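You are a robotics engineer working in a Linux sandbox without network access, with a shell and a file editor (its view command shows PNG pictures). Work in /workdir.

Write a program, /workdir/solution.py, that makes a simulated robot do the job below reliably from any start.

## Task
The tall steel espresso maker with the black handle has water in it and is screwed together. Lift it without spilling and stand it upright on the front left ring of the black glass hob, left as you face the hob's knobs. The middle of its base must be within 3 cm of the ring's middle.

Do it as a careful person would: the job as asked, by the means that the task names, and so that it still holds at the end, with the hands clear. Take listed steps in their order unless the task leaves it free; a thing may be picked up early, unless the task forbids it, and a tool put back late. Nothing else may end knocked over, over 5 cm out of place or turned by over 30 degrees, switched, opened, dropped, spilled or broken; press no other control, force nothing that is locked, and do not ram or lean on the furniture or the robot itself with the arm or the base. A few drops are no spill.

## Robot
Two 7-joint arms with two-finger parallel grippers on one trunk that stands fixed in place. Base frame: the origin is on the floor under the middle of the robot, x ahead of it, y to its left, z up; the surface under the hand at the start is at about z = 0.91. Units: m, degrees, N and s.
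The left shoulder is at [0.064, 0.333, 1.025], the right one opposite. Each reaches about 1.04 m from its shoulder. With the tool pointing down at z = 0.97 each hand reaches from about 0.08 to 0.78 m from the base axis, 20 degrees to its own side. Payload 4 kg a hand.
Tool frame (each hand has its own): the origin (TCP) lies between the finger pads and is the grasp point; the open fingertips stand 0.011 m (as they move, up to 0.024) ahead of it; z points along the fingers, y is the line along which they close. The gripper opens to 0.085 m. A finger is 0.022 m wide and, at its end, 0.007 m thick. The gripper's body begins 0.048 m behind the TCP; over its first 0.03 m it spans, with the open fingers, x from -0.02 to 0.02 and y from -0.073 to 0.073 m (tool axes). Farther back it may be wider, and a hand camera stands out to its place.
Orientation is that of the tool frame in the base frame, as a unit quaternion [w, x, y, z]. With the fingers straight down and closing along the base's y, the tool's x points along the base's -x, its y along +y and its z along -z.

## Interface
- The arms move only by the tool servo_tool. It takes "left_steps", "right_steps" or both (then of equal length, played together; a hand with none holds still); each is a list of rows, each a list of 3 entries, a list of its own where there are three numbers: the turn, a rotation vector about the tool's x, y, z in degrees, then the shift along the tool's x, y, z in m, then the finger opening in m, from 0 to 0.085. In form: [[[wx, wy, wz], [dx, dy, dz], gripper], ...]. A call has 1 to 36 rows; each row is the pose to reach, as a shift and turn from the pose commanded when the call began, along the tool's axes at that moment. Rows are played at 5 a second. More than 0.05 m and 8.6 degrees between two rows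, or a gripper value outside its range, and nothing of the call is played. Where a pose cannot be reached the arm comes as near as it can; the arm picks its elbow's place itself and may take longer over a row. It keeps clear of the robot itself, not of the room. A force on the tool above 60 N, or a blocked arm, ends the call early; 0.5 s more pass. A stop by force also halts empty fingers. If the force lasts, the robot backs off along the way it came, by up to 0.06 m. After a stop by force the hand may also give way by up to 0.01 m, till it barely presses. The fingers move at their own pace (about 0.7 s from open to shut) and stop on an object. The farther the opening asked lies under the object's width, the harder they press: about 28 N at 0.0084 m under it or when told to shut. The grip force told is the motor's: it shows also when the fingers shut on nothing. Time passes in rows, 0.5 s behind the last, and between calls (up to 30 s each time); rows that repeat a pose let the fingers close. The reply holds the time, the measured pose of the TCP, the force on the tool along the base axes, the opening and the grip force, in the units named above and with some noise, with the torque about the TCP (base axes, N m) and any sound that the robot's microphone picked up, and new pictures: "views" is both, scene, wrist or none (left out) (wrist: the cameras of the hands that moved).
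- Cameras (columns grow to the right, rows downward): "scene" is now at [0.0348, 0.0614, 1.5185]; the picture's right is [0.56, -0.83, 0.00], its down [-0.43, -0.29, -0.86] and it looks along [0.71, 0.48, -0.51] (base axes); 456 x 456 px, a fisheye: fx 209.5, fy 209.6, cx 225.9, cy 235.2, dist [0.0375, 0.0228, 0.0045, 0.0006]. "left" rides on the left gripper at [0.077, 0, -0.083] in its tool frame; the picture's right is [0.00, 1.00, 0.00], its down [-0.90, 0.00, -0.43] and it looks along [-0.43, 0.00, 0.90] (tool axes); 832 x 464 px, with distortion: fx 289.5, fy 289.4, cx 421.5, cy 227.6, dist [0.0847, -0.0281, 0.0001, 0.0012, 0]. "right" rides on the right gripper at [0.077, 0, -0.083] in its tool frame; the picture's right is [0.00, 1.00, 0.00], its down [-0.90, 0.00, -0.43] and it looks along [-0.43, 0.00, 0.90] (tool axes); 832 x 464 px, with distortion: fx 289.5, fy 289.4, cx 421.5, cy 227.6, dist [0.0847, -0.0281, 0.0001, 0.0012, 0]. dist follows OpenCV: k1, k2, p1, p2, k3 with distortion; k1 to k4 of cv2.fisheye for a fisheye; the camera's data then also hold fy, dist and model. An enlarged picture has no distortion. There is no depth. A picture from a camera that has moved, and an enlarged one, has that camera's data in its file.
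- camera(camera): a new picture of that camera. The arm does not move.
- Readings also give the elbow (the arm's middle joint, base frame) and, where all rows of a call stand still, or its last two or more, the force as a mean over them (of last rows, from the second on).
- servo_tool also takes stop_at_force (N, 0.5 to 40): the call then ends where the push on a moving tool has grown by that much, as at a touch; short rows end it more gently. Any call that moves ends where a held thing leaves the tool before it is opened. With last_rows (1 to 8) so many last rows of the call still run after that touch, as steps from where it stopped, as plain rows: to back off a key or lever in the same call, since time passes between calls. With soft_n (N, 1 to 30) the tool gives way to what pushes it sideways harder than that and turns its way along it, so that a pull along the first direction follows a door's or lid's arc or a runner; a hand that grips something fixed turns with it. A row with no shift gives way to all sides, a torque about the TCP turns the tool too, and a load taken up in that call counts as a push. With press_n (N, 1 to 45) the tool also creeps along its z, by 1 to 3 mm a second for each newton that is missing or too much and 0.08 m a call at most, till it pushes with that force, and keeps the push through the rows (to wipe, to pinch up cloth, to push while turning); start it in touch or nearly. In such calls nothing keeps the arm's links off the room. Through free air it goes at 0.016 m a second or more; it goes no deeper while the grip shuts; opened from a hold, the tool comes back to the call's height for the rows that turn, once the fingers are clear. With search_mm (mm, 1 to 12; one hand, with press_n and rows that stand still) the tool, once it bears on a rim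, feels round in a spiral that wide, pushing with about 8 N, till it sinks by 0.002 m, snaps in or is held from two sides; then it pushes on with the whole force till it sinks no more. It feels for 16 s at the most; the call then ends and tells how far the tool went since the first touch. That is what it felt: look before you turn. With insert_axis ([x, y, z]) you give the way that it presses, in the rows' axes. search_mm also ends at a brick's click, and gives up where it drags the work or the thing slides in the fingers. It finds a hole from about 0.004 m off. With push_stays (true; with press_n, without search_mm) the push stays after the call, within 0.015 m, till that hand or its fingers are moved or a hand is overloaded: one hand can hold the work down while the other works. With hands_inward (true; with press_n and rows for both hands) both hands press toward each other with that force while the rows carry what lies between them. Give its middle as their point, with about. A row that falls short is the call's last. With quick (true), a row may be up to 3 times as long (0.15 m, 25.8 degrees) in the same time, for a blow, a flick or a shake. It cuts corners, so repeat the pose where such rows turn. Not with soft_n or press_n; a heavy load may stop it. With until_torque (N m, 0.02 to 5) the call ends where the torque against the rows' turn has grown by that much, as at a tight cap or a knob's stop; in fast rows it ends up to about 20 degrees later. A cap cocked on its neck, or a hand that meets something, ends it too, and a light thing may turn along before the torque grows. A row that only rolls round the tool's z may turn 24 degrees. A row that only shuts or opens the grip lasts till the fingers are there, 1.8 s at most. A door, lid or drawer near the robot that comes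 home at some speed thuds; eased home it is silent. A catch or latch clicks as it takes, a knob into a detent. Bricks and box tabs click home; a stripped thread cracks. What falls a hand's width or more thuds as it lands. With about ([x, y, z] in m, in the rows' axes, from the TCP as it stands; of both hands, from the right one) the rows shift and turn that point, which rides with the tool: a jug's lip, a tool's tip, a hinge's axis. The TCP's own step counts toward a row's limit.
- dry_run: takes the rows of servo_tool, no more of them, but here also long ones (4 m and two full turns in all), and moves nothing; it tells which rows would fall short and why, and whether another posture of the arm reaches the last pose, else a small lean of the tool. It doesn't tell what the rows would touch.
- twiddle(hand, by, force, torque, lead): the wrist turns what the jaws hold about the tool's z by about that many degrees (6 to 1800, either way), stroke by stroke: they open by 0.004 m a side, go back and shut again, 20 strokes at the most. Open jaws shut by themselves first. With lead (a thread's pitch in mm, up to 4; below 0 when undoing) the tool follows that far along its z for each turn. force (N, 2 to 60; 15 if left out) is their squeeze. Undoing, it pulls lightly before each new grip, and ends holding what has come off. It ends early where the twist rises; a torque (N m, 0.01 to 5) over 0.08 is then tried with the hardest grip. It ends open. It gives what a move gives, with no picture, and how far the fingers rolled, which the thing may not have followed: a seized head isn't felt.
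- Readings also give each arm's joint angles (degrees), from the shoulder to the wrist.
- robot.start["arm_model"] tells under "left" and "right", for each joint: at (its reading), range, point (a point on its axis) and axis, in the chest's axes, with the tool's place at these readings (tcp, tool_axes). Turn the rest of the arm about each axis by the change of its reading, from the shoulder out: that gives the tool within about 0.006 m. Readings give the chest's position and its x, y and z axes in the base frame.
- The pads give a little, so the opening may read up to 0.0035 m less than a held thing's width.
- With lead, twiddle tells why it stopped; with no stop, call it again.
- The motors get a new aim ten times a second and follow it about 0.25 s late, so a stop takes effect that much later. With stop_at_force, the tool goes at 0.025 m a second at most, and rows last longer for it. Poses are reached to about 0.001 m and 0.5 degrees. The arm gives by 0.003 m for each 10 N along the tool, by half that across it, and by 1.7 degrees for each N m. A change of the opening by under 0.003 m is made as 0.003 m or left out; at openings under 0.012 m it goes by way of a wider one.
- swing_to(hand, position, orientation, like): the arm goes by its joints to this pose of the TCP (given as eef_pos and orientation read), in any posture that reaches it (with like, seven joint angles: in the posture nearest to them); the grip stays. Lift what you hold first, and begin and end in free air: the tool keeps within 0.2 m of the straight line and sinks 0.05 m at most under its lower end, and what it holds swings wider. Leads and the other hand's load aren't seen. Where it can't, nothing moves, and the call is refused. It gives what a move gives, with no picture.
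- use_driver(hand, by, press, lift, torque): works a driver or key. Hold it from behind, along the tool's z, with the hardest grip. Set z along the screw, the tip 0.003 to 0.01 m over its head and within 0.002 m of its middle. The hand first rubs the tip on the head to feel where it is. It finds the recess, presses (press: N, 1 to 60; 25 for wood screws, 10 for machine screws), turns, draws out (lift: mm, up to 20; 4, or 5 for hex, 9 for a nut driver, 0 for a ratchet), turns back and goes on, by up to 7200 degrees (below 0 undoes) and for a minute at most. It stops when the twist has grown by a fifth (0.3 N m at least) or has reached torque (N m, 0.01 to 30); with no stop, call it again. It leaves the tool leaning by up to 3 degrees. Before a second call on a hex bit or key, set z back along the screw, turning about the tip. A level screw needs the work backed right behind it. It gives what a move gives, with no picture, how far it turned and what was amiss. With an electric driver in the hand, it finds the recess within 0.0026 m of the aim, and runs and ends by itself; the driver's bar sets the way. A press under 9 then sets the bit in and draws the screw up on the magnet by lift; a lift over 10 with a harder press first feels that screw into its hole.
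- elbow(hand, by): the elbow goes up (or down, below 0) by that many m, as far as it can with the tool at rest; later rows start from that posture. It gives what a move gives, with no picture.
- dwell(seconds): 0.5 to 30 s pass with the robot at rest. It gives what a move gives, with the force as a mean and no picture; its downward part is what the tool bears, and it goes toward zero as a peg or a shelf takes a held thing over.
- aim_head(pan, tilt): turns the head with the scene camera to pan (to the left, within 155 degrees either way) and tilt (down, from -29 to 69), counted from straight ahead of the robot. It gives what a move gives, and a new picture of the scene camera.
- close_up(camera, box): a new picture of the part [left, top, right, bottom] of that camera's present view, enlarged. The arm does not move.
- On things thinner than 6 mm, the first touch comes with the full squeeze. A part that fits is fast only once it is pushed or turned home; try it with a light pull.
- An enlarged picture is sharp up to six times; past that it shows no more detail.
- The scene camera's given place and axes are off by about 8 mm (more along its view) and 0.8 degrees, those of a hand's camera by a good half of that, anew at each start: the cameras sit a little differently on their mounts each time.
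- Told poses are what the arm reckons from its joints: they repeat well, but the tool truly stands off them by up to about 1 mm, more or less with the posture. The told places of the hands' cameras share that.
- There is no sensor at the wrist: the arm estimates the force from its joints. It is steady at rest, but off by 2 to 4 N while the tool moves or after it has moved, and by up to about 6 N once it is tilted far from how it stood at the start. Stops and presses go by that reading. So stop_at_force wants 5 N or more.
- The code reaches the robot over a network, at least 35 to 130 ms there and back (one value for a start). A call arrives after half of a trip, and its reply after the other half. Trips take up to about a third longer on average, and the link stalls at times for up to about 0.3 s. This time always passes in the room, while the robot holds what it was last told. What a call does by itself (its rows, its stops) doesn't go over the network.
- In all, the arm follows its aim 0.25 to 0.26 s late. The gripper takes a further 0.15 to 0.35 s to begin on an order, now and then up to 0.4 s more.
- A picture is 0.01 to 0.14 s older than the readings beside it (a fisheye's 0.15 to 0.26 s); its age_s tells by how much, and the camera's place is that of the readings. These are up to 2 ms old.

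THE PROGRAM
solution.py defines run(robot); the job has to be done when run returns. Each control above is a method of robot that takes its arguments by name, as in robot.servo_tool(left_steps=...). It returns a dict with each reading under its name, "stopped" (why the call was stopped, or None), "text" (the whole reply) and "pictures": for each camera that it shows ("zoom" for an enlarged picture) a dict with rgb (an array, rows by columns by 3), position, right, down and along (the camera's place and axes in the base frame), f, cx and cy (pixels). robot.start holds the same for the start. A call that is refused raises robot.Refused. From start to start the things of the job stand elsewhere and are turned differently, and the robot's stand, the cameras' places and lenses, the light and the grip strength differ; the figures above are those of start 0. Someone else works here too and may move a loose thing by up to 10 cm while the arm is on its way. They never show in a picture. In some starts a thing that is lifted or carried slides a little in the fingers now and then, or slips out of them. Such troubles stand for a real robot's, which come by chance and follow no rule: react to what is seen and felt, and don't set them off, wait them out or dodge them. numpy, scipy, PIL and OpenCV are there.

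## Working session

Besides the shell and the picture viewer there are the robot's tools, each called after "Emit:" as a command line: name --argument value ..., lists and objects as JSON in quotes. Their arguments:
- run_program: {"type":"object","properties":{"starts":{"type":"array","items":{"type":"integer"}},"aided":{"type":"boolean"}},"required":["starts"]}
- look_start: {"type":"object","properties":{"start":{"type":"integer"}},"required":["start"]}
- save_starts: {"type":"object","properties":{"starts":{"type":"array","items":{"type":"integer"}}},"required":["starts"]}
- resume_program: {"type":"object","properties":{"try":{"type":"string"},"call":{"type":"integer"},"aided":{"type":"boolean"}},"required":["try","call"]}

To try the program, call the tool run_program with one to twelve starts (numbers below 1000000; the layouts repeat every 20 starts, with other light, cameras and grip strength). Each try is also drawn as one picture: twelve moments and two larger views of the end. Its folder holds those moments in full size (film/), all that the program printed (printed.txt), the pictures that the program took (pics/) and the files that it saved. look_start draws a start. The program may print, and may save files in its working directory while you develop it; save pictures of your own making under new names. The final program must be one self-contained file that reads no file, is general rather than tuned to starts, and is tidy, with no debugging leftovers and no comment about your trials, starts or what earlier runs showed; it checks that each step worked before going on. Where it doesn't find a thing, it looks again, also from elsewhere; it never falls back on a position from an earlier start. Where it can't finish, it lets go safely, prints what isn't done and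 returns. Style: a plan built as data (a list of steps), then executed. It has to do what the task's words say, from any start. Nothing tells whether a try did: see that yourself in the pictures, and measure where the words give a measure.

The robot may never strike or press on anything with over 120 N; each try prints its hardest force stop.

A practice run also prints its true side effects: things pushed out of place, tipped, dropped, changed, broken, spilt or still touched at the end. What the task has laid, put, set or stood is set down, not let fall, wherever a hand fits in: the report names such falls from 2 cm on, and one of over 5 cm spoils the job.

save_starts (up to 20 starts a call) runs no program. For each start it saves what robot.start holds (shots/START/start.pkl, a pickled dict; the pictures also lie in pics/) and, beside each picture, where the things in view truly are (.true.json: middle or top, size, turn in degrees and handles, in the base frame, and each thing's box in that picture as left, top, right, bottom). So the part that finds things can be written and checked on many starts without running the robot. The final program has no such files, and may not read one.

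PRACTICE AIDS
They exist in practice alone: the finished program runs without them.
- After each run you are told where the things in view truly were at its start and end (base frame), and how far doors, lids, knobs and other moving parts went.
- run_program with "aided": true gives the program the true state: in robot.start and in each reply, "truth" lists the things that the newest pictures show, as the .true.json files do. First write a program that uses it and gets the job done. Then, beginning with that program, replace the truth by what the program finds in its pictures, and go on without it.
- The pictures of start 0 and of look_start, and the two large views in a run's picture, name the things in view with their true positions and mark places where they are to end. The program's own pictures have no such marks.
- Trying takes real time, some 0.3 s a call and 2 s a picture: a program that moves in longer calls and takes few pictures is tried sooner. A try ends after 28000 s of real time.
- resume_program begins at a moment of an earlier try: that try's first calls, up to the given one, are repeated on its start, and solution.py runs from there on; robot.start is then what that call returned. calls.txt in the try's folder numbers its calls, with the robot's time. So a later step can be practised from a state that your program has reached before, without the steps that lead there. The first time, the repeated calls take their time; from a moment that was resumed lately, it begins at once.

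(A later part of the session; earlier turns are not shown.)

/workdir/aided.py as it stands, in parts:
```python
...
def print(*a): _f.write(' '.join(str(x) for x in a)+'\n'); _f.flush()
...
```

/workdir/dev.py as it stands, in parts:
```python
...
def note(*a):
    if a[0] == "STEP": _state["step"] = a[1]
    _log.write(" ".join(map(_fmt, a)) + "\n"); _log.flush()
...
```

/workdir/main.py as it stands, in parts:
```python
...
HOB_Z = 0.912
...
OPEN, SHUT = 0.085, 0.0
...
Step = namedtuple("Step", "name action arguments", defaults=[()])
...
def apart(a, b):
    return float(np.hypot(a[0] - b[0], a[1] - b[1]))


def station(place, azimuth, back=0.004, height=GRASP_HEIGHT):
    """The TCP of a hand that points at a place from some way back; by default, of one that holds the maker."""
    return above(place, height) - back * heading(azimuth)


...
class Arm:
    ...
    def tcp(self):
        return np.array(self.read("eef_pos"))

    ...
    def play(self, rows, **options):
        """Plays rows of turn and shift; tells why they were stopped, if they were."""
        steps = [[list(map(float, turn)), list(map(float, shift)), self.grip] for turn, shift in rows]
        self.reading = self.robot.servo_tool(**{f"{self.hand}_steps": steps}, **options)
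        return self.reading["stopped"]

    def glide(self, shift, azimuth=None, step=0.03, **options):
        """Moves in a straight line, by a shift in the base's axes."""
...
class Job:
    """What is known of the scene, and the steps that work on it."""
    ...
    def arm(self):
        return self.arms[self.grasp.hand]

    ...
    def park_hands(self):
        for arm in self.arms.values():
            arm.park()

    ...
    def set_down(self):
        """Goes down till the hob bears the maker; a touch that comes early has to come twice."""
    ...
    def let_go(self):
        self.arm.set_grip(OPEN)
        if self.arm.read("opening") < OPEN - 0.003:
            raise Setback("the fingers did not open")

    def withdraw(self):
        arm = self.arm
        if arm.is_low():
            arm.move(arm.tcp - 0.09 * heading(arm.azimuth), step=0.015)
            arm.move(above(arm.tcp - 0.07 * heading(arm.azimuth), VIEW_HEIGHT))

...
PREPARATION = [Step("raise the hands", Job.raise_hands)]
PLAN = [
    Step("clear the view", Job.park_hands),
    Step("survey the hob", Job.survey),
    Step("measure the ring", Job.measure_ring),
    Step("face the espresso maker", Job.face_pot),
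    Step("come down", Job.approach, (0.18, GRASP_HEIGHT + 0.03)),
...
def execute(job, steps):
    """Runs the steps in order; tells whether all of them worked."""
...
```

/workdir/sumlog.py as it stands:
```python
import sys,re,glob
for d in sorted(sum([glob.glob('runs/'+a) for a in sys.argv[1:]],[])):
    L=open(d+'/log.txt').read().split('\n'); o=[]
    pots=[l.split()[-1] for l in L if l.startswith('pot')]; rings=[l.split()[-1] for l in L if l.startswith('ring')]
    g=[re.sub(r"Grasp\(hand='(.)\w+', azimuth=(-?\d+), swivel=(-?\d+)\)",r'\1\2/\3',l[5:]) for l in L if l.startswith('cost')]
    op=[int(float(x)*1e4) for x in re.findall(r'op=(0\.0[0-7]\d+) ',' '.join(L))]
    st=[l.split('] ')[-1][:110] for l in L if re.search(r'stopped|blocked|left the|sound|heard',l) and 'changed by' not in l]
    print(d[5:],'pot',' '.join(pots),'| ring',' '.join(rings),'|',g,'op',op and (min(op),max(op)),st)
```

Emit:
run_program --starts '[107,117,113,52,119,120]'

```text
start 107: the program ran to its end; ended at 73 s after 37 calls; force stops 0; side effects: none; picture: runs/009_start107/film.png
truly, at the start (base frame, m): espresso maker boiler middle [0.778, -0.171, 0.946], turned -94.0 degrees; front left ring top [0.695, 0.105, 0.912], turned -90.0 degrees; espresso cup middle [0.595, 0.38, 0.938], turned 150.0 degrees; oven mode dial middle [0.275, 0.07, 0.802], turned to 0.0 degrees (shut 0.0, open 270.0); espresso cup middle [0.7, 0.37, 0.938], turned 110.0 degrees; trivet middle [0.65, -0.59, 0.919], turned -90.0 degrees; swing-top jar lid middle [0.841, 0.104, 1.019], turned to 192.0 degrees (shut 0.0, open 192.0); sponge middle [0.61, -0.83, 0.926]
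truly, at the end (base frame, m): espresso maker boiler middle [0.695, 0.104, 0.946], turned -99.0 degrees; front left ring top [0.695, 0.105, 0.912], turned -90.0 degrees; espresso maker lid middle [0.694, 0.097, 1.08], turned to -0.0 degrees (shut 0.0, open 108.0); espresso maker top middle [0.694, 0.096, 1.024], turned -99.0 degrees; espresso cup middle [0.595, 0.38, 0.938], turned 150.0 degrees; trivet middle [0.65, -0.59, 0.919], turned -90.0 degrees; espresso cup middle [0.7, 0.37, 0.938], turned 110.0 degrees; swing-top jar lid middle [0.841, 0.104, 1.019], turned to 192.0 degrees (shut 0.0, open 192.0); teaspoon middle [0.68, 0.475, 0.917], turned 5.0 degrees; sugar bowl lid middle [0.835, 0.445, 0.986], turned -90.0 degrees; spoon middle [0.66, -0.73, 0.919], turned -5.0 degrees; sugar bowl middle [0.835, 0.445, 0.942], turned -90.0 degrees; swing-top coffee jar middle [0.877, -0.003, 0.977], turned -71.0 degrees; saucer middle [0.63, 0.56, 0.918], turned -90.0 degrees
truly, parts that move: oven mode dial turns from 0 (shut) to 270 (open) degrees: 0 at the start, 0 to 0 on the way, 0 at the end; swing-top jar lid turns from 0 (shut) to 192 (open) degrees: 192 at the start, 192 to 192 on the way, 192 at the end; top cutlery unit drawer slides from 0 (shut) to 475 (open) mm: 0 at the start, 0 to 0 on the way, 0 at the end; espresso maker lid turns from 0 (shut) to 108 (open) degrees: -0 at the start, -0 to -0 on the way, -0 at the end; swing-top jar clasp turns from 0 (shut) to 75 (open) degrees: 33 at the start, 33 to 33 on the way, 33 at the end; timer dial turns from 0 (shut) to 300 (open) degrees: 0 at the start, 0 to 0 on the way, 0 at the end; timer start key slides from 0 (shut) to 2 (open) mm: -0 at the start, -0 to -0 on the way, -0 at the end; rear right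 ring knob turns from 0 (shut) to 285 (open) degrees: 0 at the start, 0 to 0 on the way, 0 at the end
The espresso maker stands on the front left ring, 1 mm off its middle.

start 117: the program ran to its end; ended at 80 s after 37 calls; force stops 0; side effects: none; picture: runs/009_start117/film.png
truly, at the start (base frame, m): espresso maker boiler middle [0.748, -0.121, 0.946], turned -94.0 degrees; front left ring top [0.695, 0.155, 0.912], turned -90.0 degrees; oven temperature dial middle [0.275, -0.22, 0.802], turned to 0.0 degrees (shut 0.0, open 260.0); oven mode dial middle [0.275, 0.12, 0.802], turned to 0.0 degrees (shut 0.0, open 270.0); espresso maker lid middle [0.747, -0.129, 1.08], turned to -0.0 degrees (shut 0.0, open 108.0); espresso maker top middle [0.747, -0.13, 1.024], turned -94.0 degrees
truly, at the end (base frame, m): espresso maker boiler middle [0.7, 0.154, 0.946], turned -94.0 degrees; front left ring top [0.695, 0.155, 0.912], turned -90.0 degrees; espresso maker lid middle [0.7, 0.146, 1.08], turned to -0.0 degrees (shut 0.0, open 108.0); espresso maker top middle [0.7, 0.145, 1.024], turned -94.0 degrees; trivet middle [0.65, -0.54, 0.919], turned -90.0 degrees; espresso cup middle [0.595, 0.43, 0.938], turned 150.0 degrees; swing-top jar lid middle [0.81, 0.154, 1.019], turned to 192.0 degrees (shut 0.0, open 192.0); espresso cup middle [0.7, 0.42, 0.938], turned 110.0 degrees; spoon middle [0.66, -0.68, 0.919], turned -5.0 degrees; swing-top coffee jar middle [0.846, 0.047, 0.977], turned -71.0 degrees; teaspoon middle [0.68, 0.525, 0.917], turned 5.0 degrees; sugar bowl lid middle [0.835, 0.495, 0.986], turned -90.0 degrees; sponge middle [0.61, -0.78, 0.926]; swing-top jar clasp middle [0.868, -0.019, 1.005], turned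 to 33.0 degrees (shut 0.0, open 75.0); sugar bowl middle [0.835, 0.495, 0.942], turned -90.0 degrees
truly, parts that move: oven temperature dial turns from 0 (shut) to 260 (open) degrees: 0 at the start, 0 to 0 on the way, 0 at the end; oven mode dial turns from 0 (shut) to 270 (open) degrees: 0 at the start, 0 to 0 on the way, 0 at the end; espresso maker lid turns from 0 (shut) to 108 (open) degrees: -0 at the start, -0 to -0 on the way, -0 at the end; swing-top jar lid turns from 0 (shut) to 192 (open) degrees: 192 at the start, 192 to 192 on the way, 192 at the end; top cutlery unit drawer slides from 0 (shut) to 475 (open) mm: 0 at the start, 0 to 0 on the way, 0 at the end; swing-top jar clasp turns from 0 (shut) to 75 (open) degrees: 33 at the start, 33 to 33 on the way, 33 at the end; timer start key slides from 0 (shut) to 2 (open) mm: -0 at the start, -0 to -0 on the way, -0 at the end; timer dial turns from 0 (shut) to 300 (open) degrees: 0 at the start, 0 to 0 on the way, 0 at the end
The espresso maker stands on the front left ring, 5 mm off its middle.

start 113: the program ran to its end; ended at 81 s after 41 calls; force stops 0; side effects: none; picture: runs/009_start113/film.png
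truly, at the start (base frame, m): espresso maker boiler middle [0.861, -0.209, 0.946], turned -94.0 degrees; front left ring top [0.695, 0.205, 0.912], turned -90.0 degrees; oven temperature dial middle [0.275, -0.17, 0.802], turned to 0.0 degrees (shut 0.0, open 260.0); oven mode dial middle [0.275, 0.17, 0.802], turned to 0.0 degrees (shut 0.0, open 270.0); espresso cup middle [0.595, 0.48, 0.938], turned 150.0 degrees; trivet middle [0.65, -0.49, 0.919], turned -90.0 degrees; espresso maker lid middle [0.86, -0.217, 1.08], turned to -0.0 degrees (shut 0.0, open 108.0); espresso maker top middle [0.86, -0.218, 1.024], turned -94.0 degrees; espresso cup middle [0.7, 0.47, 0.938], turned 110.0 degrees
truly, at the end (base frame, m): espresso maker boiler middle [0.701, 0.211, 0.946], turned -69.0 degrees; front left ring top [0.695, 0.205, 0.912], turned -90.0 degrees; espresso maker lid middle [0.703, 0.204, 1.08], turned to -0.0 degrees (shut 0.0, open 108.0); espresso maker top middle [0.704, 0.203, 1.024], turned -69.0 degrees; espresso cup middle [0.595, 0.48, 0.938], turned 150.0 degrees; espresso cup middle [0.7, 0.47, 0.938], turned 110.0 degrees; teaspoon middle [0.68, 0.575, 0.917], turned 5.0 degrees; sugar bowl lid middle [0.835, 0.545, 0.986], turned -90.0 degrees; saucer middle [0.63, 0.66, 0.918], turned -90.0 degrees; sugar bowl middle [0.835, 0.545, 0.942], turned -90.0 degrees; mug middle [0.81, 0.69, 0.957], turned -140.0 degrees; swing-top jar lid middle [0.923, 0.065, 1.019], turned to 192.0 degrees (shut 0.0, open 192.0)
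truly, parts that move: oven temperature dial turns from 0 (shut) to 260 (open) degrees: 0 at the start, 0 to 0 on the way, 0 at the end; oven mode dial turns from 0 (shut) to 270 (open) degrees: 0 at the start, 0 to 0 on the way, 0 at the end; espresso maker lid turns from 0 (shut) to 108 (open) degrees: -0 at the start, -0 to -0 on the way, -0 at the end; swing-top jar lid turns from 0 (shut) to 192 (open) degrees: 192 at the start, 192 to 192 on the way, 192 at the end; swing-top jar clasp turns from 0 (shut) to 75 (open) degrees: 33 at the start, 33 to 33 on the way, 33 at the end; timer start key slides from 0 (shut) to 2 (open) mm: -0 at the start, -0 to -0 on the way, -0 at the end; rear right ring knob turns from 0 (shut) to 285 (open) degrees: 0 at the start, 0 to 0 on the way, 0 at the end; timer dial turns from 0 (shut) to 300 (open) degrees: 0 at the start, 0 to 0 on the way, 0 at the end
The espresso maker stands on the front left ring, 6 mm off its middle.

start 52: the program ran to its end; ended at 75 s after 36 calls; force stops 0; side effects: none; picture: runs/009_start52/film.png
truly, at the start (base frame, m): espresso maker boiler middle [0.911, -0.07, 0.946], turned -94.0 degrees; front left ring top [0.745, 0.105, 0.912], turned -90.0 degrees; oven temperature dial middle [0.325, -0.27, 0.802], turned to 0.0 degrees (shut 0.0, open 260.0); espresso cup middle [0.645, 0.38, 0.938], turned 150.0 degrees; oven mode dial middle [0.325, 0.07, 0.802], turned to 0.0 degrees (shut 0.0, open 270.0); espresso cup middle [0.75, 0.37, 0.938], turned 110.0 degrees
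truly, at the end (base frame, m): espresso maker boiler middle [0.749, 0.104, 0.946], turned -94.0 degrees; front left ring top [0.745, 0.105, 0.912], turned -90.0 degrees; espresso maker lid middle [0.749, 0.096, 1.08], turned to -0.0 degrees (shut 0.0, open 108.0); espresso maker top middle [0.748, 0.095, 1.024], turned -94.0 degrees; espresso cup middle [0.645, 0.38, 0.938], turned 150.0 degrees; espresso cup middle [0.75, 0.37, 0.938], turned 110.0 degrees; saucer middle [0.68, 0.56, 0.918], turned -90.0 degrees; teaspoon middle [0.73, 0.475, 0.917], turned 5.0 degrees; sugar bowl lid middle [0.885, 0.445, 0.986], turned -90.0 degrees; sugar bowl middle [0.885, 0.445, 0.942], turned -90.0 degrees; saucer middle [0.7, 0.7, 0.918], turned -90.0 degrees; mug middle [0.86, 0.59, 0.957], turned -140.0 degrees; top cutlery unit drawer middle [0.54, 0.502, 0.78], slid to 0.0 (shut 0.0, open 0.475); swing-top jar lid middle [0.973, 0.205, 1.019], turned to 192.0 degrees (shut 0.0, open 192.0)
truly, parts that move: oven temperature dial turns from 0 (shut) to 260 (open) degrees: 0 at the start, 0 to 0 on the way, 0 at the end; oven mode dial turns from 0 (shut) to 270 (open) degrees: 0 at the start, 0 to 0 on the way, 0 at the end; top cutlery unit drawer slides from 0 (shut) to 475 (open) mm: 0 at the start, 0 to 0 on the way, 0 at the end; espresso maker lid turns from 0 (shut) to 108 (open) degrees: -0 at the start, -0 to -0 on the way, -0 at the end; swing-top jar clasp turns from 0 (shut) to 75 (open) degrees: 33 at the start, 33 to 33 on the way, 33 at the end; swing-top jar lid turns from 0 (shut) to 192 (open) degrees: 192 at the start, 192 to 192 on the way, 192 at the end; timer dial turns from 0 (shut) to 300 (open) degrees: 0 at the start, 0 to 0 on the way, 0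 at the end; timer start key slides from 0 (shut) to 2 (open) mm: -0 at the start, -0 to -0 on the way, -0 at the end
The espresso maker stands on the front left ring, 3 mm off its middle.

start 119: the program ran to its end; ended at 72 s after 35 calls; force stops 0; side effects: none; picture: runs/009_start119/film.png
truly, at the start (base frame, m): espresso maker boiler middle [0.861, 0.069, 0.946], turned -94.0 degrees; front left ring top [0.695, 0.205, 0.912], turned -90.0 degrees; oven temperature dial middle [0.275, -0.17, 0.802], turned to 0.0 degrees (shut 0.0, open 260.0); espresso cup middle [0.595, 0.48, 0.938], turned 150.0 degrees; oven mode dial middle [0.275, 0.17, 0.802], turned to 0.0 degrees (shut 0.0, open 270.0); espresso maker lid middle [0.86, 0.061, 1.08], turned to -0.0 degrees (shut 0.0, open 108.0); espresso maker top middle [0.86, 0.06, 1.024], turned -94.0 degrees
truly, at the end (base frame, m): espresso maker boiler middle [0.697, 0.203, 0.946], turned -94.0 degrees; front left ring top [0.695, 0.205, 0.912], turned -90.0 degrees; espresso maker lid middle [0.696, 0.195, 1.08], turned to -0.0 degrees (shut 0.0, open 108.0); espresso maker top middle [0.696, 0.194, 1.024], turned -94.0 degrees; trivet middle [0.65, -0.49, 0.919], turned -90.0 degrees; espresso cup middle [0.595, 0.48, 0.938], turned 150.0 degrees; espresso cup middle [0.7, 0.47, 0.938], turned 110.0 degrees; spoon middle [0.66, -0.63, 0.919], turned -5.0 degrees; sponge middle [0.61, -0.73, 0.926]; swing-top jar lid middle [0.923, 0.343, 1.019], turned to 192.0 degrees (shut 0.0, open 192.0); teaspoon middle [0.68, 0.575, 0.917], turned 5.0 degrees; sugar bowl lid middle [0.835, 0.545, 0.986], turned -90.0 degrees; milk pan middle [0.86, -0.72, 0.959], turned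 -80.0 degrees; sugar bowl middle [0.835, 0.545, 0.942], turned -90.0 degrees
truly, parts that move: oven temperature dial turns from 0 (shut) to 260 (open) degrees: 0 at the start, 0 to 0 on the way, 0 at the end; oven mode dial turns from 0 (shut) to 270 (open) degrees: 0 at the start, 0 to 0 on the way, 0 at the end; espresso maker lid turns from 0 (shut) to 108 (open) degrees: -0 at the start, -0 to -0 on the way, -0 at the end; swing-top jar lid turns from 0 (shut) to 192 (open) degrees: 192 at the start, 192 to 192 on the way, 192 at the end; swing-top jar clasp turns from 0 (shut) to 75 (open) degrees: 33 at the start, 33 to 33 on the way, 33 at the end; rear left ring knob turns from 0 (shut) to 285 (open) degrees: 0 at the start, 0 to 0 on the way, 0 at the end; timer dial turns from 0 (shut) to 300 (open) degrees: 0 at the start, 0 to 0 on the way, 0 at the end; front left ring knob turns from 0 (shut) to 285 (open) degrees: 0 at the start, 0 to 0 on the way, 0 at the end
The espresso maker stands on the front left ring, 4 mm off its middle.

start 120: the program ran to its end; ended at 79 s after 36 calls; force stops 0; side effects: none; picture: runs/009_start120/film.png
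truly, at the start (base frame, m): espresso maker boiler middle [0.911, 0.026, 0.946], turned -94.0 degrees; front left ring top [0.745, 0.155, 0.912], turned -90.0 degrees; oven mode dial middle [0.325, 0.12, 0.802], turned to 0.0 degrees (shut 0.0, open 270.0); oven temperature dial middle [0.325, -0.22, 0.802], turned to 0.0 degrees (shut 0.0, open 260.0)
truly, at the end (base frame, m): espresso maker boiler middle [0.752, 0.154, 0.946], turned -94.0 degrees; front left ring top [0.745, 0.155, 0.912], turned -90.0 degrees; espresso maker lid middle [0.751, 0.147, 1.08], turned to -0.0 degrees (shut 0.0, open 108.0); espresso maker top middle [0.751, 0.145, 1.024], turned -94.0 degrees; trivet middle [0.7, -0.54, 0.919], turned -90.0 degrees; espresso cup middle [0.645, 0.43, 0.938], turned 150.0 degrees; espresso cup middle [0.75, 0.42, 0.938], turned 110.0 degrees; spoon middle [0.71, -0.68, 0.919], turned -5.0 degrees; swing-top jar lid middle [0.973, 0.3, 1.019], turned to 192.0 degrees (shut 0.0, open 192.0); sponge middle [0.66, -0.78, 0.926]; teaspoon middle [0.73, 0.525, 0.917], turned 5.0 degrees
truly, parts that move: oven mode dial turns from 0 (shut) to 270 (open) degrees: 0 at the start, 0 to 0 on the way, 0 at the end; oven temperature dial turns from 0 (shut) to 260 (open) degrees: 0 at the start, 0 to 0 on the way, 0 at the end; top cutlery unit drawer slides from 0 (shut) to 475 (open) mm: 0 at the start, 0 to 0 on the way, 0 at the end; espresso maker lid turns from 0 (shut) to 108 (open) degrees: -0 at the start, -0 to -0 on the way, -0 at the end; swing-top jar lid turns from 0 (shut) to 192 (open) degrees: 192 at the start, 192 to 192 on the way, 192 at the end; swing-top jar clasp turns from 0 (shut) to 75 (open) degrees: 33 at the start, 33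 to 33 on the way, 33 at the end; timer dial turns from 0 (shut) to 300 (open) degrees: 0 at the start, 0 to 0 on the way, 0 at the end; rear left ring knob turns from 0 (shut) to 285 (open) degrees: 0 at the start, 0 to 0 on the way, 0 at the end
The espresso maker stands on the front left ring, 6 mm off its middle.
```

```bash
cd /workdir && python3 sumlog.py '009*'; sed -n '/STEP grip/,$p' runs/009_start107/log.txt | cut -c1-200; grep -h '^top' runs/009*/log.txt | tr '\n' ';'
```

```text
009_start107 pot 0.91 0.85 0.81 0.81 0.81 0.78 0.89 | ring 0.89 0.91 0.96 0.52 | ['l-35/-20 2.75 l-30/-20 2.11'] op (747, 747) []
009_start113 pot 0.79 0.86 0.77 0.76 0.75 0.66 0.86 | ring 0.95 0.88 0.97 0.53 | ['r-30/0 2.68 r-30/0 2.68'] op (752, 752) []
009_start117 pot 0.89 0.91 0.83 0.80 0.85 0.83 0.92 | ring 0.94 0.94 0.93 0.42 | ['l-35/0 0.15 l-35/0 0.15'] op (749, 749) []
009_start119 pot 0.88 0.87 0.90 0.85 0.85 0.75 0.88 | ring 0.94 0.88 0.94 0.52 | ['l-35/0 0.00 l-35/0 0.00'] op (748, 748) []
009_start120 pot 0.88 0.88 0.91 0.92 0.84 0.78 0.87 | ring 0.88 0.88 0.83 0.45 | ['l-20/50 9.44 l-25/50 6.71'] op (752, 752) []
009_start52 pot 0.86 0.90 0.86 0.90 0.86 0.80 0.84 | ring 0.93 0.89 0.86 0.51 | ['r-5/40 15.11 r-5/30 14.45'] op (756, 756) []
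STEP grip
    servo_tool 47.20 left [0.7743, -0.1686, 1.0158] [56, 58, 40, 81, 11, -37, -41] el 1.24 F [-0.1, 0.5, 0.1] op=0.0747 35.90  
STEP lift
    pic 9 left 
top [0.0012, -0.001, 0.0204] 0.69
    servo_tool 50.60 left [0.7748, -0.1685, 1.0553] [56, 54, 40, 80, 15, -34, -43] el 1.27 F [-1.1, 1.4, -7.4] op=0.0747 35.80  
    pic 10 left 
top [0.0014, -0.0006, 0.02] 0.62
STEP carry to the ring
    servo_tool 52.70 left [0.7465, -0.1085, 1.0571] [55, 49, 41, 94, 17, -44, -42] el 1.30 F [-0.2, -0.2, -7.8] op=0.0747 36.30  
    pic 11 left 
top [0.002, -0.0006, 0.0204] 0.64
    servo_tool 54.90 left [0.7187, -0.0474, 1.0564] [53, 45, 42, 105, 21, -54, -40] el 1.32 F [0.7, -0.5, -6.7] op=0.0747 35.30  
    pic 12 left 
top [0.0014, -0.0006, 0.0204] 0.66
    servo_tool 57.00 left [0.6912, 0.014, 1.0558] [50, 41, 44, 115, 26, -61, -39] el 1.34 F [1.0, -0.1, -7.1] op=0.0747 35.30  
    pic 13 left 
top [0.0016, -0.001, 0.02] 0.66
    servo_tool 59.40 left [0.6903, 0.1076, 1.0557] [34, 41, 44, 116, 42, -78, -41] el 1.34 F [0.0, 1.0, -7.5] op=0.0747 36.40  
    pic 14 left 
top [0.0014, -0.0006, 0.02] 0.65
STEP set down
    servo_tool 65.00 left [0.6911, 0.1071, 1.0162] [32, 47, 42, 117, 39, -82, -38] el 1.31 F [0.9, 0.2, -1.7] op=0.0747 36.00 stopped in row 23 (left hand): the force on the tool changed by as much as
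STEP let go
    servo_tool 68.10 left [0.6914, 0.107, 1.015] [32, 47, 42, 117, 39, -82, -38] el 1.31 F [0.4, 0.0, 0.4] op=0.0853 0.00  
STEP withdraw
    servo_tool 70.30 left [0.6215, 0.1656, 1.0155] [26, 44, 45, 130, 47, -94, -31] el 1.33 F [0.5, -0.9, -0.3] op=0.0853 0.10  
    servo_tool 72.50 left [0.5679, 0.211, 1.1923] [34, 9, 57, 126, 72, -69, -49] el 1.44 F [0.0, 0.4, -1.3] op=0.0853 0.10  
STEP check the result
    pic 15 left 
offset [0.0, 0.0032, 0.0016] 0.57
pot [0.694, 0.105] 0.89
ring [0.6937, 0.1062] 0.52
top [0.0016, -0.0006, -0.002] 0.66;top [0.0012, -0.001, 0.0204] 0.69;top [0.0014, -0.0006, 0.02] 0.62;top [0.002, -0.0006, 0.0204] 0.64;top [0.0014, -0.0006, 0.0204] 0.66;top [0.0016, -0.001, 0.02] 0.66;top [0.0014, -0.0006, 0.02] 0.65;top [-0.001, 0.0006, 0.0026] 0.40;top [-0.0006, 0.0004, 0.0244] 0.38;top [-0.0006, 0.0, 0.0244] 0.40;top [-0.002, 0.0026, 0.025] 0.32;top [-0.0012, 0.0004, 0.024] 0.42;top [-0.0016, 0.0008, 0.0244] 0.36;top [-0.002, 0.0006, 0.0244] 0.40;top [-0.002, -0.0004, 0.0246] 0.36;top [-0.0012, 0.0006, 0.0246] 0.39;top [0.0, 0.0, -0.001] 0.61;top [0.0, 0.0008, 0.0214] 0.60;top [0.0, 0.0006, 0.021] 0.52;top [0.0, 0.0006, 0.0206] 0.53;top [-0.0004, 0.0, 0.021] 0.57;top [0.0, 0.0006, 0.021] 0.61;top [-0.0004, 0.0, 0.0214] 0.66;top [0.0002, 0.0, -0.001] 0.66;top [0.0006, -0.0006, 0.02] 0.67;top [0.0012, -0.0006, 0.02] 0.70;top [0.001, -0.0006, 0.02] 0.63;top [0.001, 0.0, 0.02] 0.65;top [0.001, -0.0006, 0.0204] 0.63;top [0.0002, -0.0004, -0.001] 0.66;top [0.0006, -0.0004, 0.021] 0.63;top [0.0006, -0.0006, 0.021] 0.61;top [0.001, 0.0, 0.021] 0.62;top [0.001, -0.0006, 0.021] 0.63;top [0.001, -0.0004, 0.021] 0.61;top [0.001, 0.001, -0.0006] 0.42;top [0.0012, 0.0006, 0.0214] 0.46;top [0.001, 0.0004, 0.0214] 0.45;top [0.0018, 0.0008, 0.0212]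 0.41;top [0.0018, 0.0004, 0.0212] 0.34;top [0.0014, 0.0004, 0.0216] 0.40;
```

View /workdir/runs/009_start107/film.png

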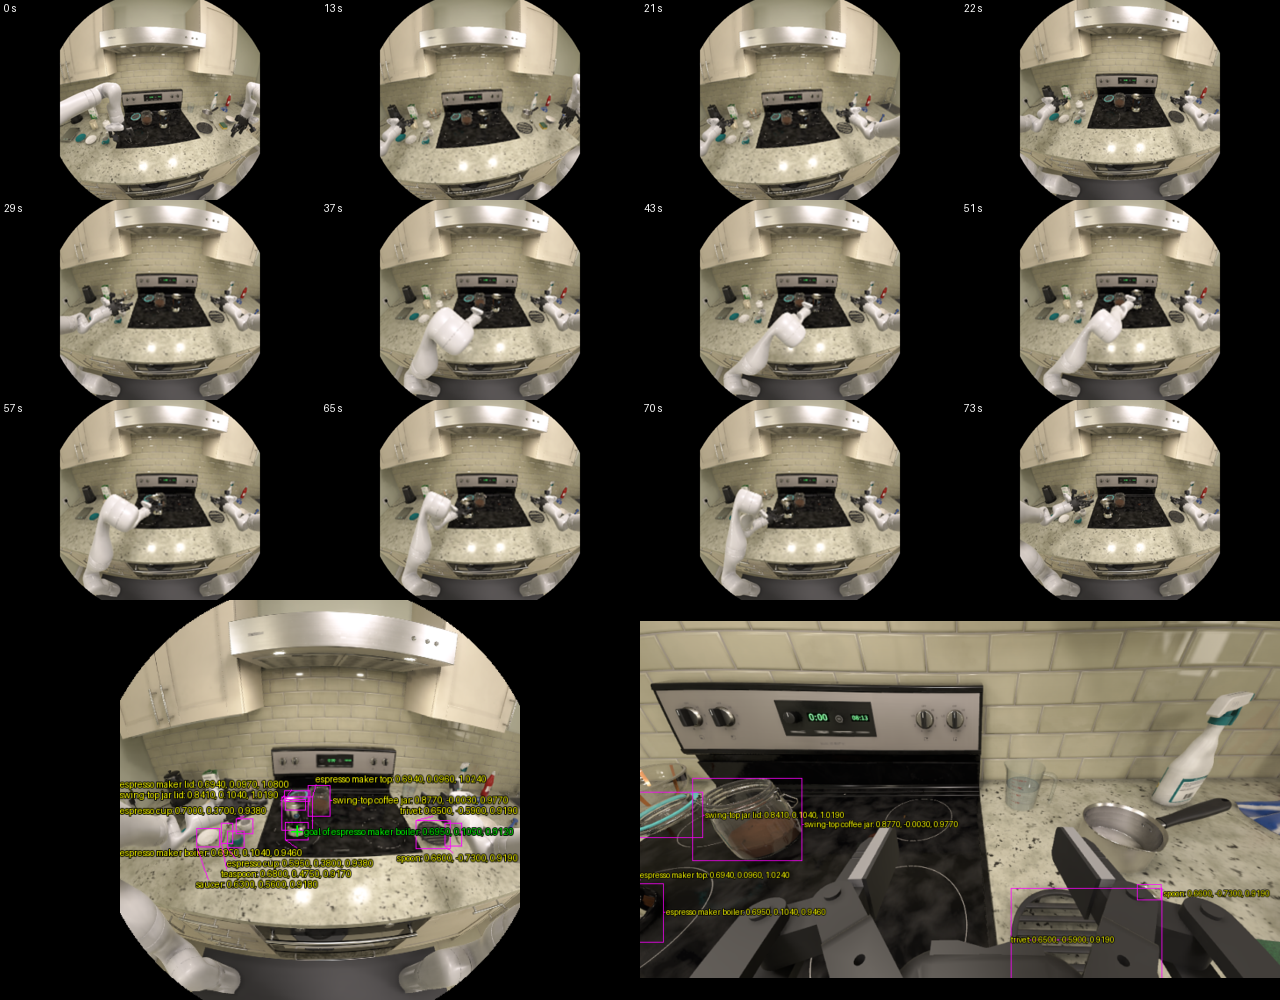

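```bash
cd /workdir && sed -n '/STEP grip/,$p' runs/008_start107/log.txt | cut -c1-220; cat runs/008_start107/printed.txt; ls runs/008_start107; cat runs/008_start107/calls.txt | tail -22
```

```text
STEP grip
    servo_tool 46.20 left [0.774, -0.1681, 1.0158] [54, 58, 37, 82, 10, -38, -38] el 1.25 F [-1.2, 0.7, 0.7] op=0.0747 35.90  
    pic 9 left 
STEP lift
    servo_tool 48.40 left [0.7739, -0.1685, 1.0553] [54, 53, 36, 80, 14, -33, -39] el 1.27 F [0.5, 1.6, -7.9] op=0.0747 36.30  
    pic 10 left 
STEP carry to the ring
    servo_tool 52.00 left [0.6896, 0.0128, 1.0563] [48, 40, 39, 115, 24, -60, -35] el 1.35 F [-0.9, 0.4, -7.4] op=0.0763 34.70  
    pic 11 left 
    servo_tool 54.10 left [0.6906, 0.1076, 1.0559] [36, 39, 42, 119, 36, -72, -38] el 1.35 F [0.0, 0.3, -6.6] op=0.0763 35.00  
    pic 12 left 
STEP set down
    servo_tool 55.70 left [0.6908, 0.1077, 1.0557] [35, 39, 42, 119, 36, -72, -38] el 1.35 F [0.4, 0.5, -3.1] op=0.0763 34.40 stopped in row 5 (left hand): the force on the tool changed by as much as was asked; the comma
    pic 13 left 
STEP let go
    servo_tool 57.80 left [0.6908, 0.1074, 1.0553] [36, 39, 42, 119, 36, -72, -38] el 1.35 F [0.5, 0.1, 1.3] op=0.0853 0.00  
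STEP withdraw
    servo_tool 60.00 left [0.6168, 0.1595, 1.0554] [31, 34, 44, 133, 43, -83, -31] el 1.37 F [1.3, 0.1, 0.1] op=0.0853 0.10  
    servo_tool 61.80 left [0.5598, 0.1995, 1.1821] [35, 4, 50, 132, 64, -58, -42] el 1.44 F [-0.4, 1.0, 0.5] op=0.0853 0.10  
STEP check the result
    pic 14 left 
offset [-0.0002, 0.003, 0.0022] 0.56
pot [0.6909, 0.1084] 0.87
ring [0.6934, 0.104] 0.48
The espresso maker stands on the front left ring, 5 mm off its middle.
calls.txt
film
film.png
log.txt
pics
printed.txt
shots.pkl
solution.py
13 39.0 s servo_tool
14 39.0 s camera
15 40.4 s servo_tool
16 40.5 s camera
17 42.0 s servo_tool
18 42.0 s camera
19 44.0 s servo_tool
20 44.0 s camera
21 46.2 s servo_tool
22 46.2 s camera
23 48.4 s servo_tool
24 48.5 s camera
25 52.0 s servo_tool
26 52.1 s camera
27 54.1 s servo_tool
28 54.2 s camera
29 55.7 s servo_tool
30 55.8 s camera
31 57.8 s servo_tool
32 60.0 s servo_tool
33 61.8 s servo_tool
34 61.8 s camera
```

```bash
cd /workdir && ls shots | tr '\n' ' '; python3 - <<'E'
import pickle,glob,json
for s in range(20):
    d=pickle.load(open(f'shots/{s}/start.pkl','rb'))
    print(s,d['left_eef_pos'],d['right_eef_pos'],d['head pan, tilt'] if 'head pan, tilt' in d else '')
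E
```

```text
0 1 10 11 12 13 14 15 16 17 18 19 2 3 4 5 6 7 8 9 0 [0.4538, 0.2997, 1.1049] [0.354, -0.1263, 1.1594] [34.1, 31.0]
1 [0.3565, 0.1189, 1.191] [0.3466, -0.147, 1.1853] [-15.3, 58.7]
2 [0.4066, 0.2143, 1.1544] [0.4489, -0.0987, 1.1115] [17.5, 59.1]
3 [0.433, 0.1534, 1.1445] [0.3983, -0.2299, 1.1082] [0.0, 58.5]
4 [0.4309, 0.161, 1.1277] [0.4225, -0.1803, 1.104] [2.0, 22.0]
5 [0.4436, 0.1187, 1.0992] [0.4209, -0.1861, 1.1031] [-16.7, 57.2]
6 [0.3935, 0.2385, 1.1331] [0.3665, -0.0849, 1.1789] [-18.5, 34.4]
7 [0.3387, 0.1634, 1.1961] [0.3941, -0.2372, 1.141] [23.3, 29.7]
8 [0.3516, 0.1337, 1.1725] [0.4254, -0.1754, 1.0974] [-8.6, 25.8]
9 [0.3567, 0.1203, 1.1809] [0.411, -0.2053, 1.1459] [-17.9, 29.3]
10 [0.3609, 0.1029, 1.1457] [0.407, -0.2125, 1.092] [21.0, 44.7]
11 [0.4278, 0.1704, 1.0948] [0.3345, -0.173, 1.1987] [-3.0, 23.3]
12 [0.4111, 0.206, 1.1001] [0.4317, -0.1582, 1.1112] [8.9, 18.5]
13 [0.42, 0.1853, 1.1288] [0.3387, -0.1637, 1.1792] [-14.7, 40.6]
14 [0.4302, 0.1628, 1.1358] [0.4032, -0.2214, 1.1736] [-8.9, 31.1]
15 [0.417, 0.1941, 1.1094] [0.427, -0.1703, 1.0988] [20.6, 41.7]
16 [0.4318, 0.1577, 1.1068] [0.4062, -0.2151, 1.102] [14.9, 37.1]
17 [0.343, 0.1546, 1.1956] [0.3542, -0.1269, 1.1735] [-16.3, 64.0]
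18 [0.385, 0.2515, 1.1488] [0.4426, -0.1244, 1.1314] [13.5, 56.2]
19 [0.4658, 0.2806, 1.0938] [0.4377, -0.1421, 1.1386] [32.1, 65.0]
```

```bash
cd /workdir && cat > harness.py <<'E'

# ---- test harness (practice only)
_KEYS = {0:[0.4538, 0.2997],1:[0.3565, 0.1189],2:[0.4066, 0.2143],3:[0.433, 0.1534],4:[0.4309, 0.161],5:[0.4436, 0.1187],6:[0.3935, 0.2385],7:[0.3387, 0.1634],8:[0.3516, 0.1337],9:[0.3567, 0.1203],10:[0.3609, 0.1029],11:[0.4278, 0.1704],12:[0.4111, 0.206],13:[0.42, 0.1853],14:[0.4302, 0.1628],15:[0.417, 0.1941],16:[0.4318, 0.1577],17:[0.343, 0.1546],18:[0.385, 0.2515],19:[0.4658, 0.2806]}
def _which(spy): return min(_KEYS, key=lambda k: apart(_KEYS[k], spy.start["left_eef_pos"]))
def _idx(name): return [s.name for s in PLAN].index(name)
def relocate(spy, shift, turn=0, lift=True):
    job = Job(spy); execute(job, PREPARATION)
    assert execute(job, PLAN[:_idx("lift") + (1 if lift else 0)])
    goal = job.pot + np.r_[shift, 0]; az = job.grasp.azimuth + turn
    job.arm.glide(station(goal, az, height=job.arm.tcp[2] - HOB_Z) - job.arm.tcp, az, step=0.008)
    if lift: job.set_down()
    job.let_go(); job.withdraw(); job.park_hands()
    spy.start = {**spy.start, **{k: v for k, v in spy.last.items() if k not in ("pictures",)}}
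    note("RELOCATED", goal); print("--- relocated")
def once(name, action, before=True):
    i = _idx(name); done = []
    def hook(job):
        if not done: done.append(1); action(job)
    PLAN.insert(i if before else i + 1, Step("HOOK", hook))
def blind(n):
    real = globals()["find_pot"]; count = [0]
    def fake(*a):
        count[0] += 1; r = real(*a); note("blind saw", r)
        return None if count[0] <= n else r
    globals()["find_pot"] = fake
def drop(job, regrip=SHUT):
    z = (np.zeros(3), np.zeros(3))
    job.arm.robot.servo_tool(**{job.arm.hand + "_steps": [[[0,0,0],[0,0,0],0.085]] * 3 + [[[0,0,0],[0,0,0],0.0]] * 4})
    job.arm.play([z] * 2)
def nudge(d):
    def f(job): job.pot = job.pot + np.r_[d, 0]
    return f
def prelude(spy):
    TESTS[_which(spy)](spy)
E
cat > tests.py <<'E'
TESTS = {
 0: lambda spy: relocate(spy, [0.09, -0.03], lift=False),
 4: lambda spy: once("carry to the ring", drop),
 6: lambda spy: blind(2),
 9: lambda spy: once("come closer", nudge([0.0, 0.05])),
 17: lambda spy: relocate(spy, [-0.09, -0.03]),
}
E
cat main.py dev.py harness.py tests.py > solution.py; python3 -m py_compile solution.py
```

```text
(no output)
```

Emit:
run_program --starts '[0,4,6,9,17]' --aided true

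```text
start 0: the program ran to its end; ended at 143 s after 75 calls; force stops 0; side effects: none; picture: runs/010_start0/film.png
truly, at the start (base frame, m): espresso maker boiler middle [0.911, 0.026, 0.946], turned -94.0 degrees; front left ring top [0.745, 0.155, 0.912], turned -90.0 degrees; espresso cup middle [0.645, 0.43, 0.938], turned 150.0 degrees; espresso cup middle [0.75, 0.42, 0.938], turned 110.0 degrees; oven temperature dial middle [0.325, -0.22, 0.802], turned to 0.0 degrees (shut 0.0, open 260.0); oven mode dial middle [0.325, 0.12, 0.802], turned to 0.0 degrees (shut 0.0, open 270.0); top cutlery unit drawer middle [0.54, 0.552, 0.78], slid to 0.0 (shut 0.0, open 0.475); teaspoon middle [0.73, 0.525, 0.917], turned 5.0 degrees; saucer middle [0.68, 0.61, 0.918], turned -90.0 degrees
truly, at the end (base frame, m): espresso maker boiler middle [0.759, 0.149, 0.946], turned -94.0 degrees; front left ring top [0.745, 0.155, 0.912], turned -90.0 degrees; espresso maker lid middle [0.759, 0.141, 1.08], turned to -0.0 degrees (shut 0.0, open 108.0); espresso maker top middle [0.759, 0.14, 1.024], turned -94.0 degrees; trivet middle [0.7, -0.54, 0.919], turned -90.0 degrees; espresso cup middle [0.645, 0.43, 0.938], turned 150.0 degrees; espresso cup middle [0.75, 0.42, 0.938], turned 110.0 degrees; spoon middle [0.71, -0.68, 0.919], turned -5.0 degrees; swing-top jar lid middle [0.973, 0.3, 1.019], turned to 192.0 degrees (shut 0.0, open 192.0); sponge middle [0.66, -0.78, 0.926]; sugar bowl lid middle [0.885, 0.495, 0.986], turned -90.0 degrees
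truly, parts that move: oven temperature dial turns from 0 (shut) to 260 (open) degrees: 0 at the start, 0 to 0 on the way, 0 at the end; oven mode dial turns from 0 (shut) to 270 (open) degrees: 0 at the start, 0 to 0 on the way, 0 at the end; top cutlery unit drawer slides from 0 (shut) to 475 (open) mm: 0 at the start, 0 to 0 on the way, 0 at the end; espresso maker lid turns from 0 (shut) to 108 (open) degrees: -0 at the start, -0 to -0 on the way, -0 at the end; swing-top jar lid turns from 0 (shut) to 192 (open) degrees: 192 at the start, 192 to 192 on the way, 192 at the end; swing-top jar clasp turns from 0 (shut) to 75 (open) degrees: 33 at the start, 33 to 33 on the way, 33 at the end; rear left ring knob turns from 0 (shut) to 285 (open) degrees: 0 at the start, 0 to 0 on the way, 0 at the end; timer dial turns from 0 (shut) to 300 (open) degrees: 0 at the start, 0 to 0 on the way, 0 at the end
--- relocated
The espresso maker stands on the front left ring, 15 mm off its middle.

start 4: the program ran to its end; ended at 222 s after 87 calls; force stops 0; side effects: moka pot/cap is still touched; picture: runs/010_start4/film.png
truly, at the start (base frame, m): espresso maker boiler middle [0.861, -0.23, 0.946], turned -94.0 degrees; front left ring top [0.695, 0.155, 0.912], turned -90.0 degrees; oven temperature dial middle [0.275, -0.22, 0.802], turned to 0.0 degrees (shut 0.0, open 260.0); oven mode dial middle [0.275, 0.12, 0.802], turned to 0.0 degrees (shut 0.0, open 270.0); espresso cup middle [0.595, 0.43, 0.938], turned 150.0 degrees; espresso cup middle [0.7, 0.42, 0.938], turned 110.0 degrees; espresso maker lid middle [0.86, -0.238, 1.08], turned to -0.0 degrees (shut 0.0, open 108.0); espresso maker top middle [0.86, -0.239, 1.024],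 turned -94.0 degrees
truly, at the end (base frame, m): espresso maker boiler middle [0.572, -0.426, 1.074], turned -60.0 degrees; front left ring top [0.695, 0.155, 0.912], turned -90.0 degrees; espresso maker lid middle [0.588, -0.446, 1.206], turned to -0.0 degrees (shut 0.0, open 108.0); espresso maker top middle [0.583, -0.441, 1.15], turned -60.0 degrees; swing-top jar lid middle [0.923, 0.045, 1.019], turned to 192.0 degrees (shut 0.0, open 192.0); rear left ring knob middle [1.067, 0.187, 1.128], turned to 0.0 degrees (shut 0.0, open 285.0); front left ring knob middle [1.067, 0.262, 1.128], turned to 0.0 degrees (shut 0.0, open 285.0); timer dial middle [1.068, 0.028, 1.128], turned to 0.0 degrees (shut 0.0, open 300.0); trivet middle [0.65, -0.54, 0.919], turned -90.0 degrees; swing-top coffee jar middle [0.959, -0.062, 0.977], turned -71.0 degrees; timer start key middle [1.074, -0.08, 1.126], slid to -0.0 (shut 0.0, open 0.002); espresso cup middle [0.7, 0.42, 0.938], turned 110.0 degrees; spoon middle [0.66, -0.68, 0.919], turned -5.0 degrees; swing-top jar clasp middle [0.981, -0.128, 1.005], turned to 33.0 degrees (shut 0.0, open 75.0); sugar bowl lid middle [0.835, 0.495, 0.986], turned -90.0 degrees; sugar bowl middle [0.835, 0.495, 0.942], turned -90.0 degrees
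truly, parts that move: oven temperature dial turns from 0 (shut) to 260 (open) degrees: 0 at the start, 0 to 0 on the way, 0 at the end; oven mode dial turns from 0 (shut) to 270 (open) degrees: 0 at the start, 0 to 0 on the way, 0 at the end; espresso maker lid turns from 0 (shut) to 108 (open) degrees: -0 at the start, -0 to -0 on the way, -0 at the end; top cutlery unit drawer slides from 0 (shut) to 475 (open) mm: 0 at the start, 0 to 0 on the way, 0 at the end; swing-top jar lid turns from 0 (shut) to 192 (open) degrees: 192 at the start, 192 to 192 on the way, 192 at the end; swing-top jar clasp turns from 0 (shut) to 75 (open) degrees: 33 at the start, 33 to 33 on the way, 33 at the end; timer start key slides from 0 (shut) to 2 (open) mm: -0 at the start, -0 to -0 on the way, -0 at the end; rear right ring knob turns from 0 (shut) to 285 (open) degrees: 0 at the start, 0 to 0 on the way, 0 at the end
Step 'carry to the ring' failed: the fingers do not hold the espresso maker
Step 'face the espresso maker' failed: the place is out of reach
Step 'face the espresso maker' failed: the place is out of reach
Step 'face the espresso maker' failed: the hand's camera does not show the espresso maker
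Step 'face the espresso maker' failed: the hand's camera does not show the espresso maker
Step 'face the espresso maker' failed: the hand's camera does not show the espresso maker
Step 'face the espresso maker' failed: the place is out of reach
Step 'face the espresso maker' failed: the hand's camera does not show the espresso maker
Not done: the espresso maker does not stand on the front left ring.

start 6: the program ran to its end; ended at 105 s after 41 calls; force stops 0; side effects: none; picture: runs/010_start6/film.png
truly, at the start (base frame, m): espresso maker boiler middle [0.861, 0.022, 0.946], turned -94.0 degrees; front left ring top [0.695, 0.105, 0.912], turned -90.0 degrees; espresso cup middle [0.595, 0.38, 0.938], turned 150.0 degrees; espresso cup middle [0.7, 0.37, 0.938], turned 110.0 degrees; oven mode dial middle [0.275, 0.07, 0.802], turned to 0.0 degrees (shut 0.0, open 270.0); oven temperature dial middle [0.275, -0.27, 0.802], turned to 0.0 degrees (shut 0.0, open 260.0); teaspoon middle [0.68, 0.475, 0.917], turned 5.0 degrees
truly, at the end (base frame, m): espresso maker boiler middle [0.701, 0.106, 0.946], turned -99.0 degrees; front left ring top [0.695, 0.105, 0.912], turned -90.0 degrees; espresso maker lid middle [0.7, 0.098, 1.08], turned to -0.0 degrees (shut 0.0, open 108.0); espresso maker top middle [0.7, 0.097, 1.024], turned -99.0 degrees; espresso cup middle [0.595, 0.38, 0.938], turned 150.0 degrees; trivet middle [0.65, -0.59, 0.919], turned -90.0 degrees; espresso cup middle [0.7, 0.37, 0.938], turned 110.0 degrees; swing-top jar lid middle [0.923, 0.297, 1.019], turned to 192.0 degrees (shut 0.0, open 192.0); teaspoon middle [0.68, 0.475, 0.917], turned 5.0 degrees; spoon middle [0.66, -0.73, 0.919], turned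 -5.0 degrees; sugar bowl lid middle [0.835, 0.445, 0.986], turned -90.0 degrees; sugar bowl middle [0.835, 0.445, 0.942], turned -90.0 degrees
truly, parts that move: oven mode dial turns from 0 (shut) to 270 (open) degrees: 0 at the start, 0 to 0 on the way, 0 at the end; oven temperature dial turns from 0 (shut) to 260 (open) degrees: 0 at the start, 0 to 0 on the way, 0 at the end; swing-top jar lid turns from 0 (shut) to 192 (open) degrees: 192 at the start, 192 to 192 on the way, 192 at the end; top cutlery unit drawer slides from 0 (shut) to 475 (open) mm: 0 at the start, 0 to 0 on the way, 0 at the end; espresso maker lid turns from 0 (shut) to 108 (open) degrees: -0 at the start, -0 to -0 on the way, -0 at the end; swing-top jar clasp turns from 0 (shut) to 75 (open) degrees: 33 at the start, 33 to 33 on the way, 33 at the end; rear left ring knob turns from 0 (shut) to 285 (open) degrees: 0 at the start, 0 to 0 on the way, 0 at the end; front left ring knob turns from 0 (shut) to 285 (open) degrees: 0 at the start, 0 to 0 on the way, 0 at the end
The espresso maker stands on the front left ring, 5 mm off its middle.

start 9: the program ran to its end; ended at 115 s after 54 calls; force stops 0; side effects: none; picture: runs/010_start9/film.png
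truly, at the start (base frame, m): espresso maker boiler middle [0.861, -0.306, 0.946], turned -94.0 degrees; front left ring top [0.695, 0.155, 0.912], turned -90.0 degrees; oven temperature dial middle [0.275, -0.22, 0.802], turned to 0.0 degrees (shut 0.0, open 260.0); oven mode dial middle [0.275, 0.12, 0.802], turned to 0.0 degrees (shut 0.0, open 270.0)
truly, at the end (base frame, m): espresso maker boiler middle [0.698, 0.157, 0.946], turned -69.0 degrees; front left ring top [0.695, 0.155, 0.912], turned -90.0 degrees; espresso maker lid middle [0.701, 0.15, 1.08], turned to -0.0 degrees (shut 0.0, open 108.0); espresso maker top middle [0.701, 0.149, 1.024], turned -69.0 degrees; espresso cup middle [0.595, 0.43, 0.938], turned 150.0 degrees; espresso cup middle [0.7, 0.42, 0.938], turned 110.0 degrees; teaspoon middle [0.68, 0.525, 0.917], turned 5.0 degrees; saucer middle [0.63, 0.61, 0.918], turned -90.0 degrees; sugar bowl lid middle [0.835, 0.495, 0.986], turned -90.0 degrees; sugar bowl middle [0.835, 0.495, 0.942], turned -90.0 degrees; mug middle [0.81, 0.64, 0.957], turned -140.0 degrees; saucer middle [0.65, 0.75, 0.918], turned -90.0 degrees; top cutlery unit drawer middle [0.49, 0.552, 0.78], slid to 0.0 (shut 0.0, open 0.475)
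truly, parts that move: oven temperature dial turns from 0 (shut) to 260 (open) degrees: 0 at the start, 0 to 0 on the way, 0 at the end; oven mode dial turns from 0 (shut) to 270 (open) degrees: 0 at the start, 0 to 0 on the way, 0 at the end; top cutlery unit drawer slides from 0 (shut) to 475 (open) mm: 0 at the start, 0 to 0 on the way, 0 at the end; espresso maker lid turns from 0 (shut) to 108 (open) degrees: -0 at the start, -0 to -0 on the way, -0 at the end; swing-top jar lid turns from 0 (shut) to 192 (open) degrees: 192 at the start, 192 to 192 on the way, 192 at the end; swing-top jar clasp turns from 0 (shut) to 75 (open) degrees: 33 at the start, 33 to 33 on the way, 33 at the end; rear right ring knob turns from 0 (shut) to 285 (open) degrees: 0 at the start, 0 to 0 on the way, 0 at the end; timer start key slides from 0 (shut) to 2 (open) mm: -0 at the start, -0 to -0 on the way, -0 at the end
Step 'come closer' failed: the espresso maker is no longer where it was
The espresso maker stands on the front left ring, 3 mm off its middle.

start 17: the program ran to its end; ended at 135 s after 67 calls; force stops 0; side effects: none; picture: runs/010_start17/film.png
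truly, at the start (base frame, m): espresso maker boiler middle [0.748, -0.121, 0.946], turned -94.0 degrees; front left ring top [0.695, 0.155, 0.912], turned -90.0 degrees; oven temperature dial middle [0.275, -0.22, 0.802], turned to 0.0 degrees (shut 0.0, open 260.0); oven mode dial middle [0.275, 0.12, 0.802], turned to 0.0 degrees (shut 0.0, open 270.0); espresso maker lid middle [0.747, -0.129, 1.08], turned to -0.0 degrees (shut 0.0, open 108.0); espresso maker top middle [0.747, -0.13, 1.024], turned -94.0 degrees
truly, at the end (base frame, m): espresso maker boiler middle [0.696, 0.15, 0.946], turned -99.0 degrees; front left ring top [0.695, 0.155, 0.912], turned -90.0 degrees; espresso maker lid middle [0.695, 0.142, 1.08], turned to -0.0 degrees (shut 0.0, open 108.0); espresso maker top middle [0.695, 0.141, 1.024], turned -99.0 degrees; trivet middle [0.65, -0.54, 0.919], turned -90.0 degrees; espresso cup middle [0.595, 0.43, 0.938], turned 150.0 degrees; swing-top jar lid middle [0.81, 0.154, 1.019], turned to 192.0 degrees (shut 0.0, open 192.0); espresso cup middle [0.7, 0.42, 0.938], turned 110.0 degrees; spoon middle [0.66, -0.68, 0.919], turned -5.0 degrees; swing-top coffee jar middle [0.846, 0.047, 0.977], turned -71.0 degrees; teaspoon middle [0.68, 0.525, 0.917], turned 5.0 degrees; sugar bowl lid middle [0.835, 0.495, 0.986], turned -90.0 degrees; sponge middle [0.61, -0.78, 0.926]; swing-top jar clasp middle [0.868, -0.019, 1.005], turned to 33.0 degrees (shut 0.0, open 75.0)
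truly, parts that move: oven temperature dial turns from 0 (shut) to 260 (open) degrees: 0 at the start, 0 to 0 on the way, 0 at the end; oven mode dial turns from 0 (shut) to 270 (open) degrees: 0 at the start, 0 to 0 on the way, 0 at the end; espresso maker lid turns from 0 (shut) to 108 (open) degrees: -0 at the start, -0 to -0 on the way, -0 at the end; swing-top jar lid turns from 0 (shut) to 192 (open) degrees: 192 at the start, 192 to 192 on the way, 192 at the end; top cutlery unit drawer slides from 0 (shut) to 475 (open) mm: 0 at the start, 0 to 0 on the way, 0 at the end; swing-top jar clasp turns from 0 (shut) to 75 (open) degrees: 33 at the start, 33 to 33 on the way, 33 at the end; timer start key slides from 0 (shut) to 2 (open) mm: -0 at the start, -0 to -0 on the way, -0 at the end; timer dial turns from 0 (shut) to 300 (open) degrees: 0 at the start, 0 to 0 on the way, 0 at the end
--- relocated
The espresso maker stands on the front left ring, 5 mm off its middle.
```

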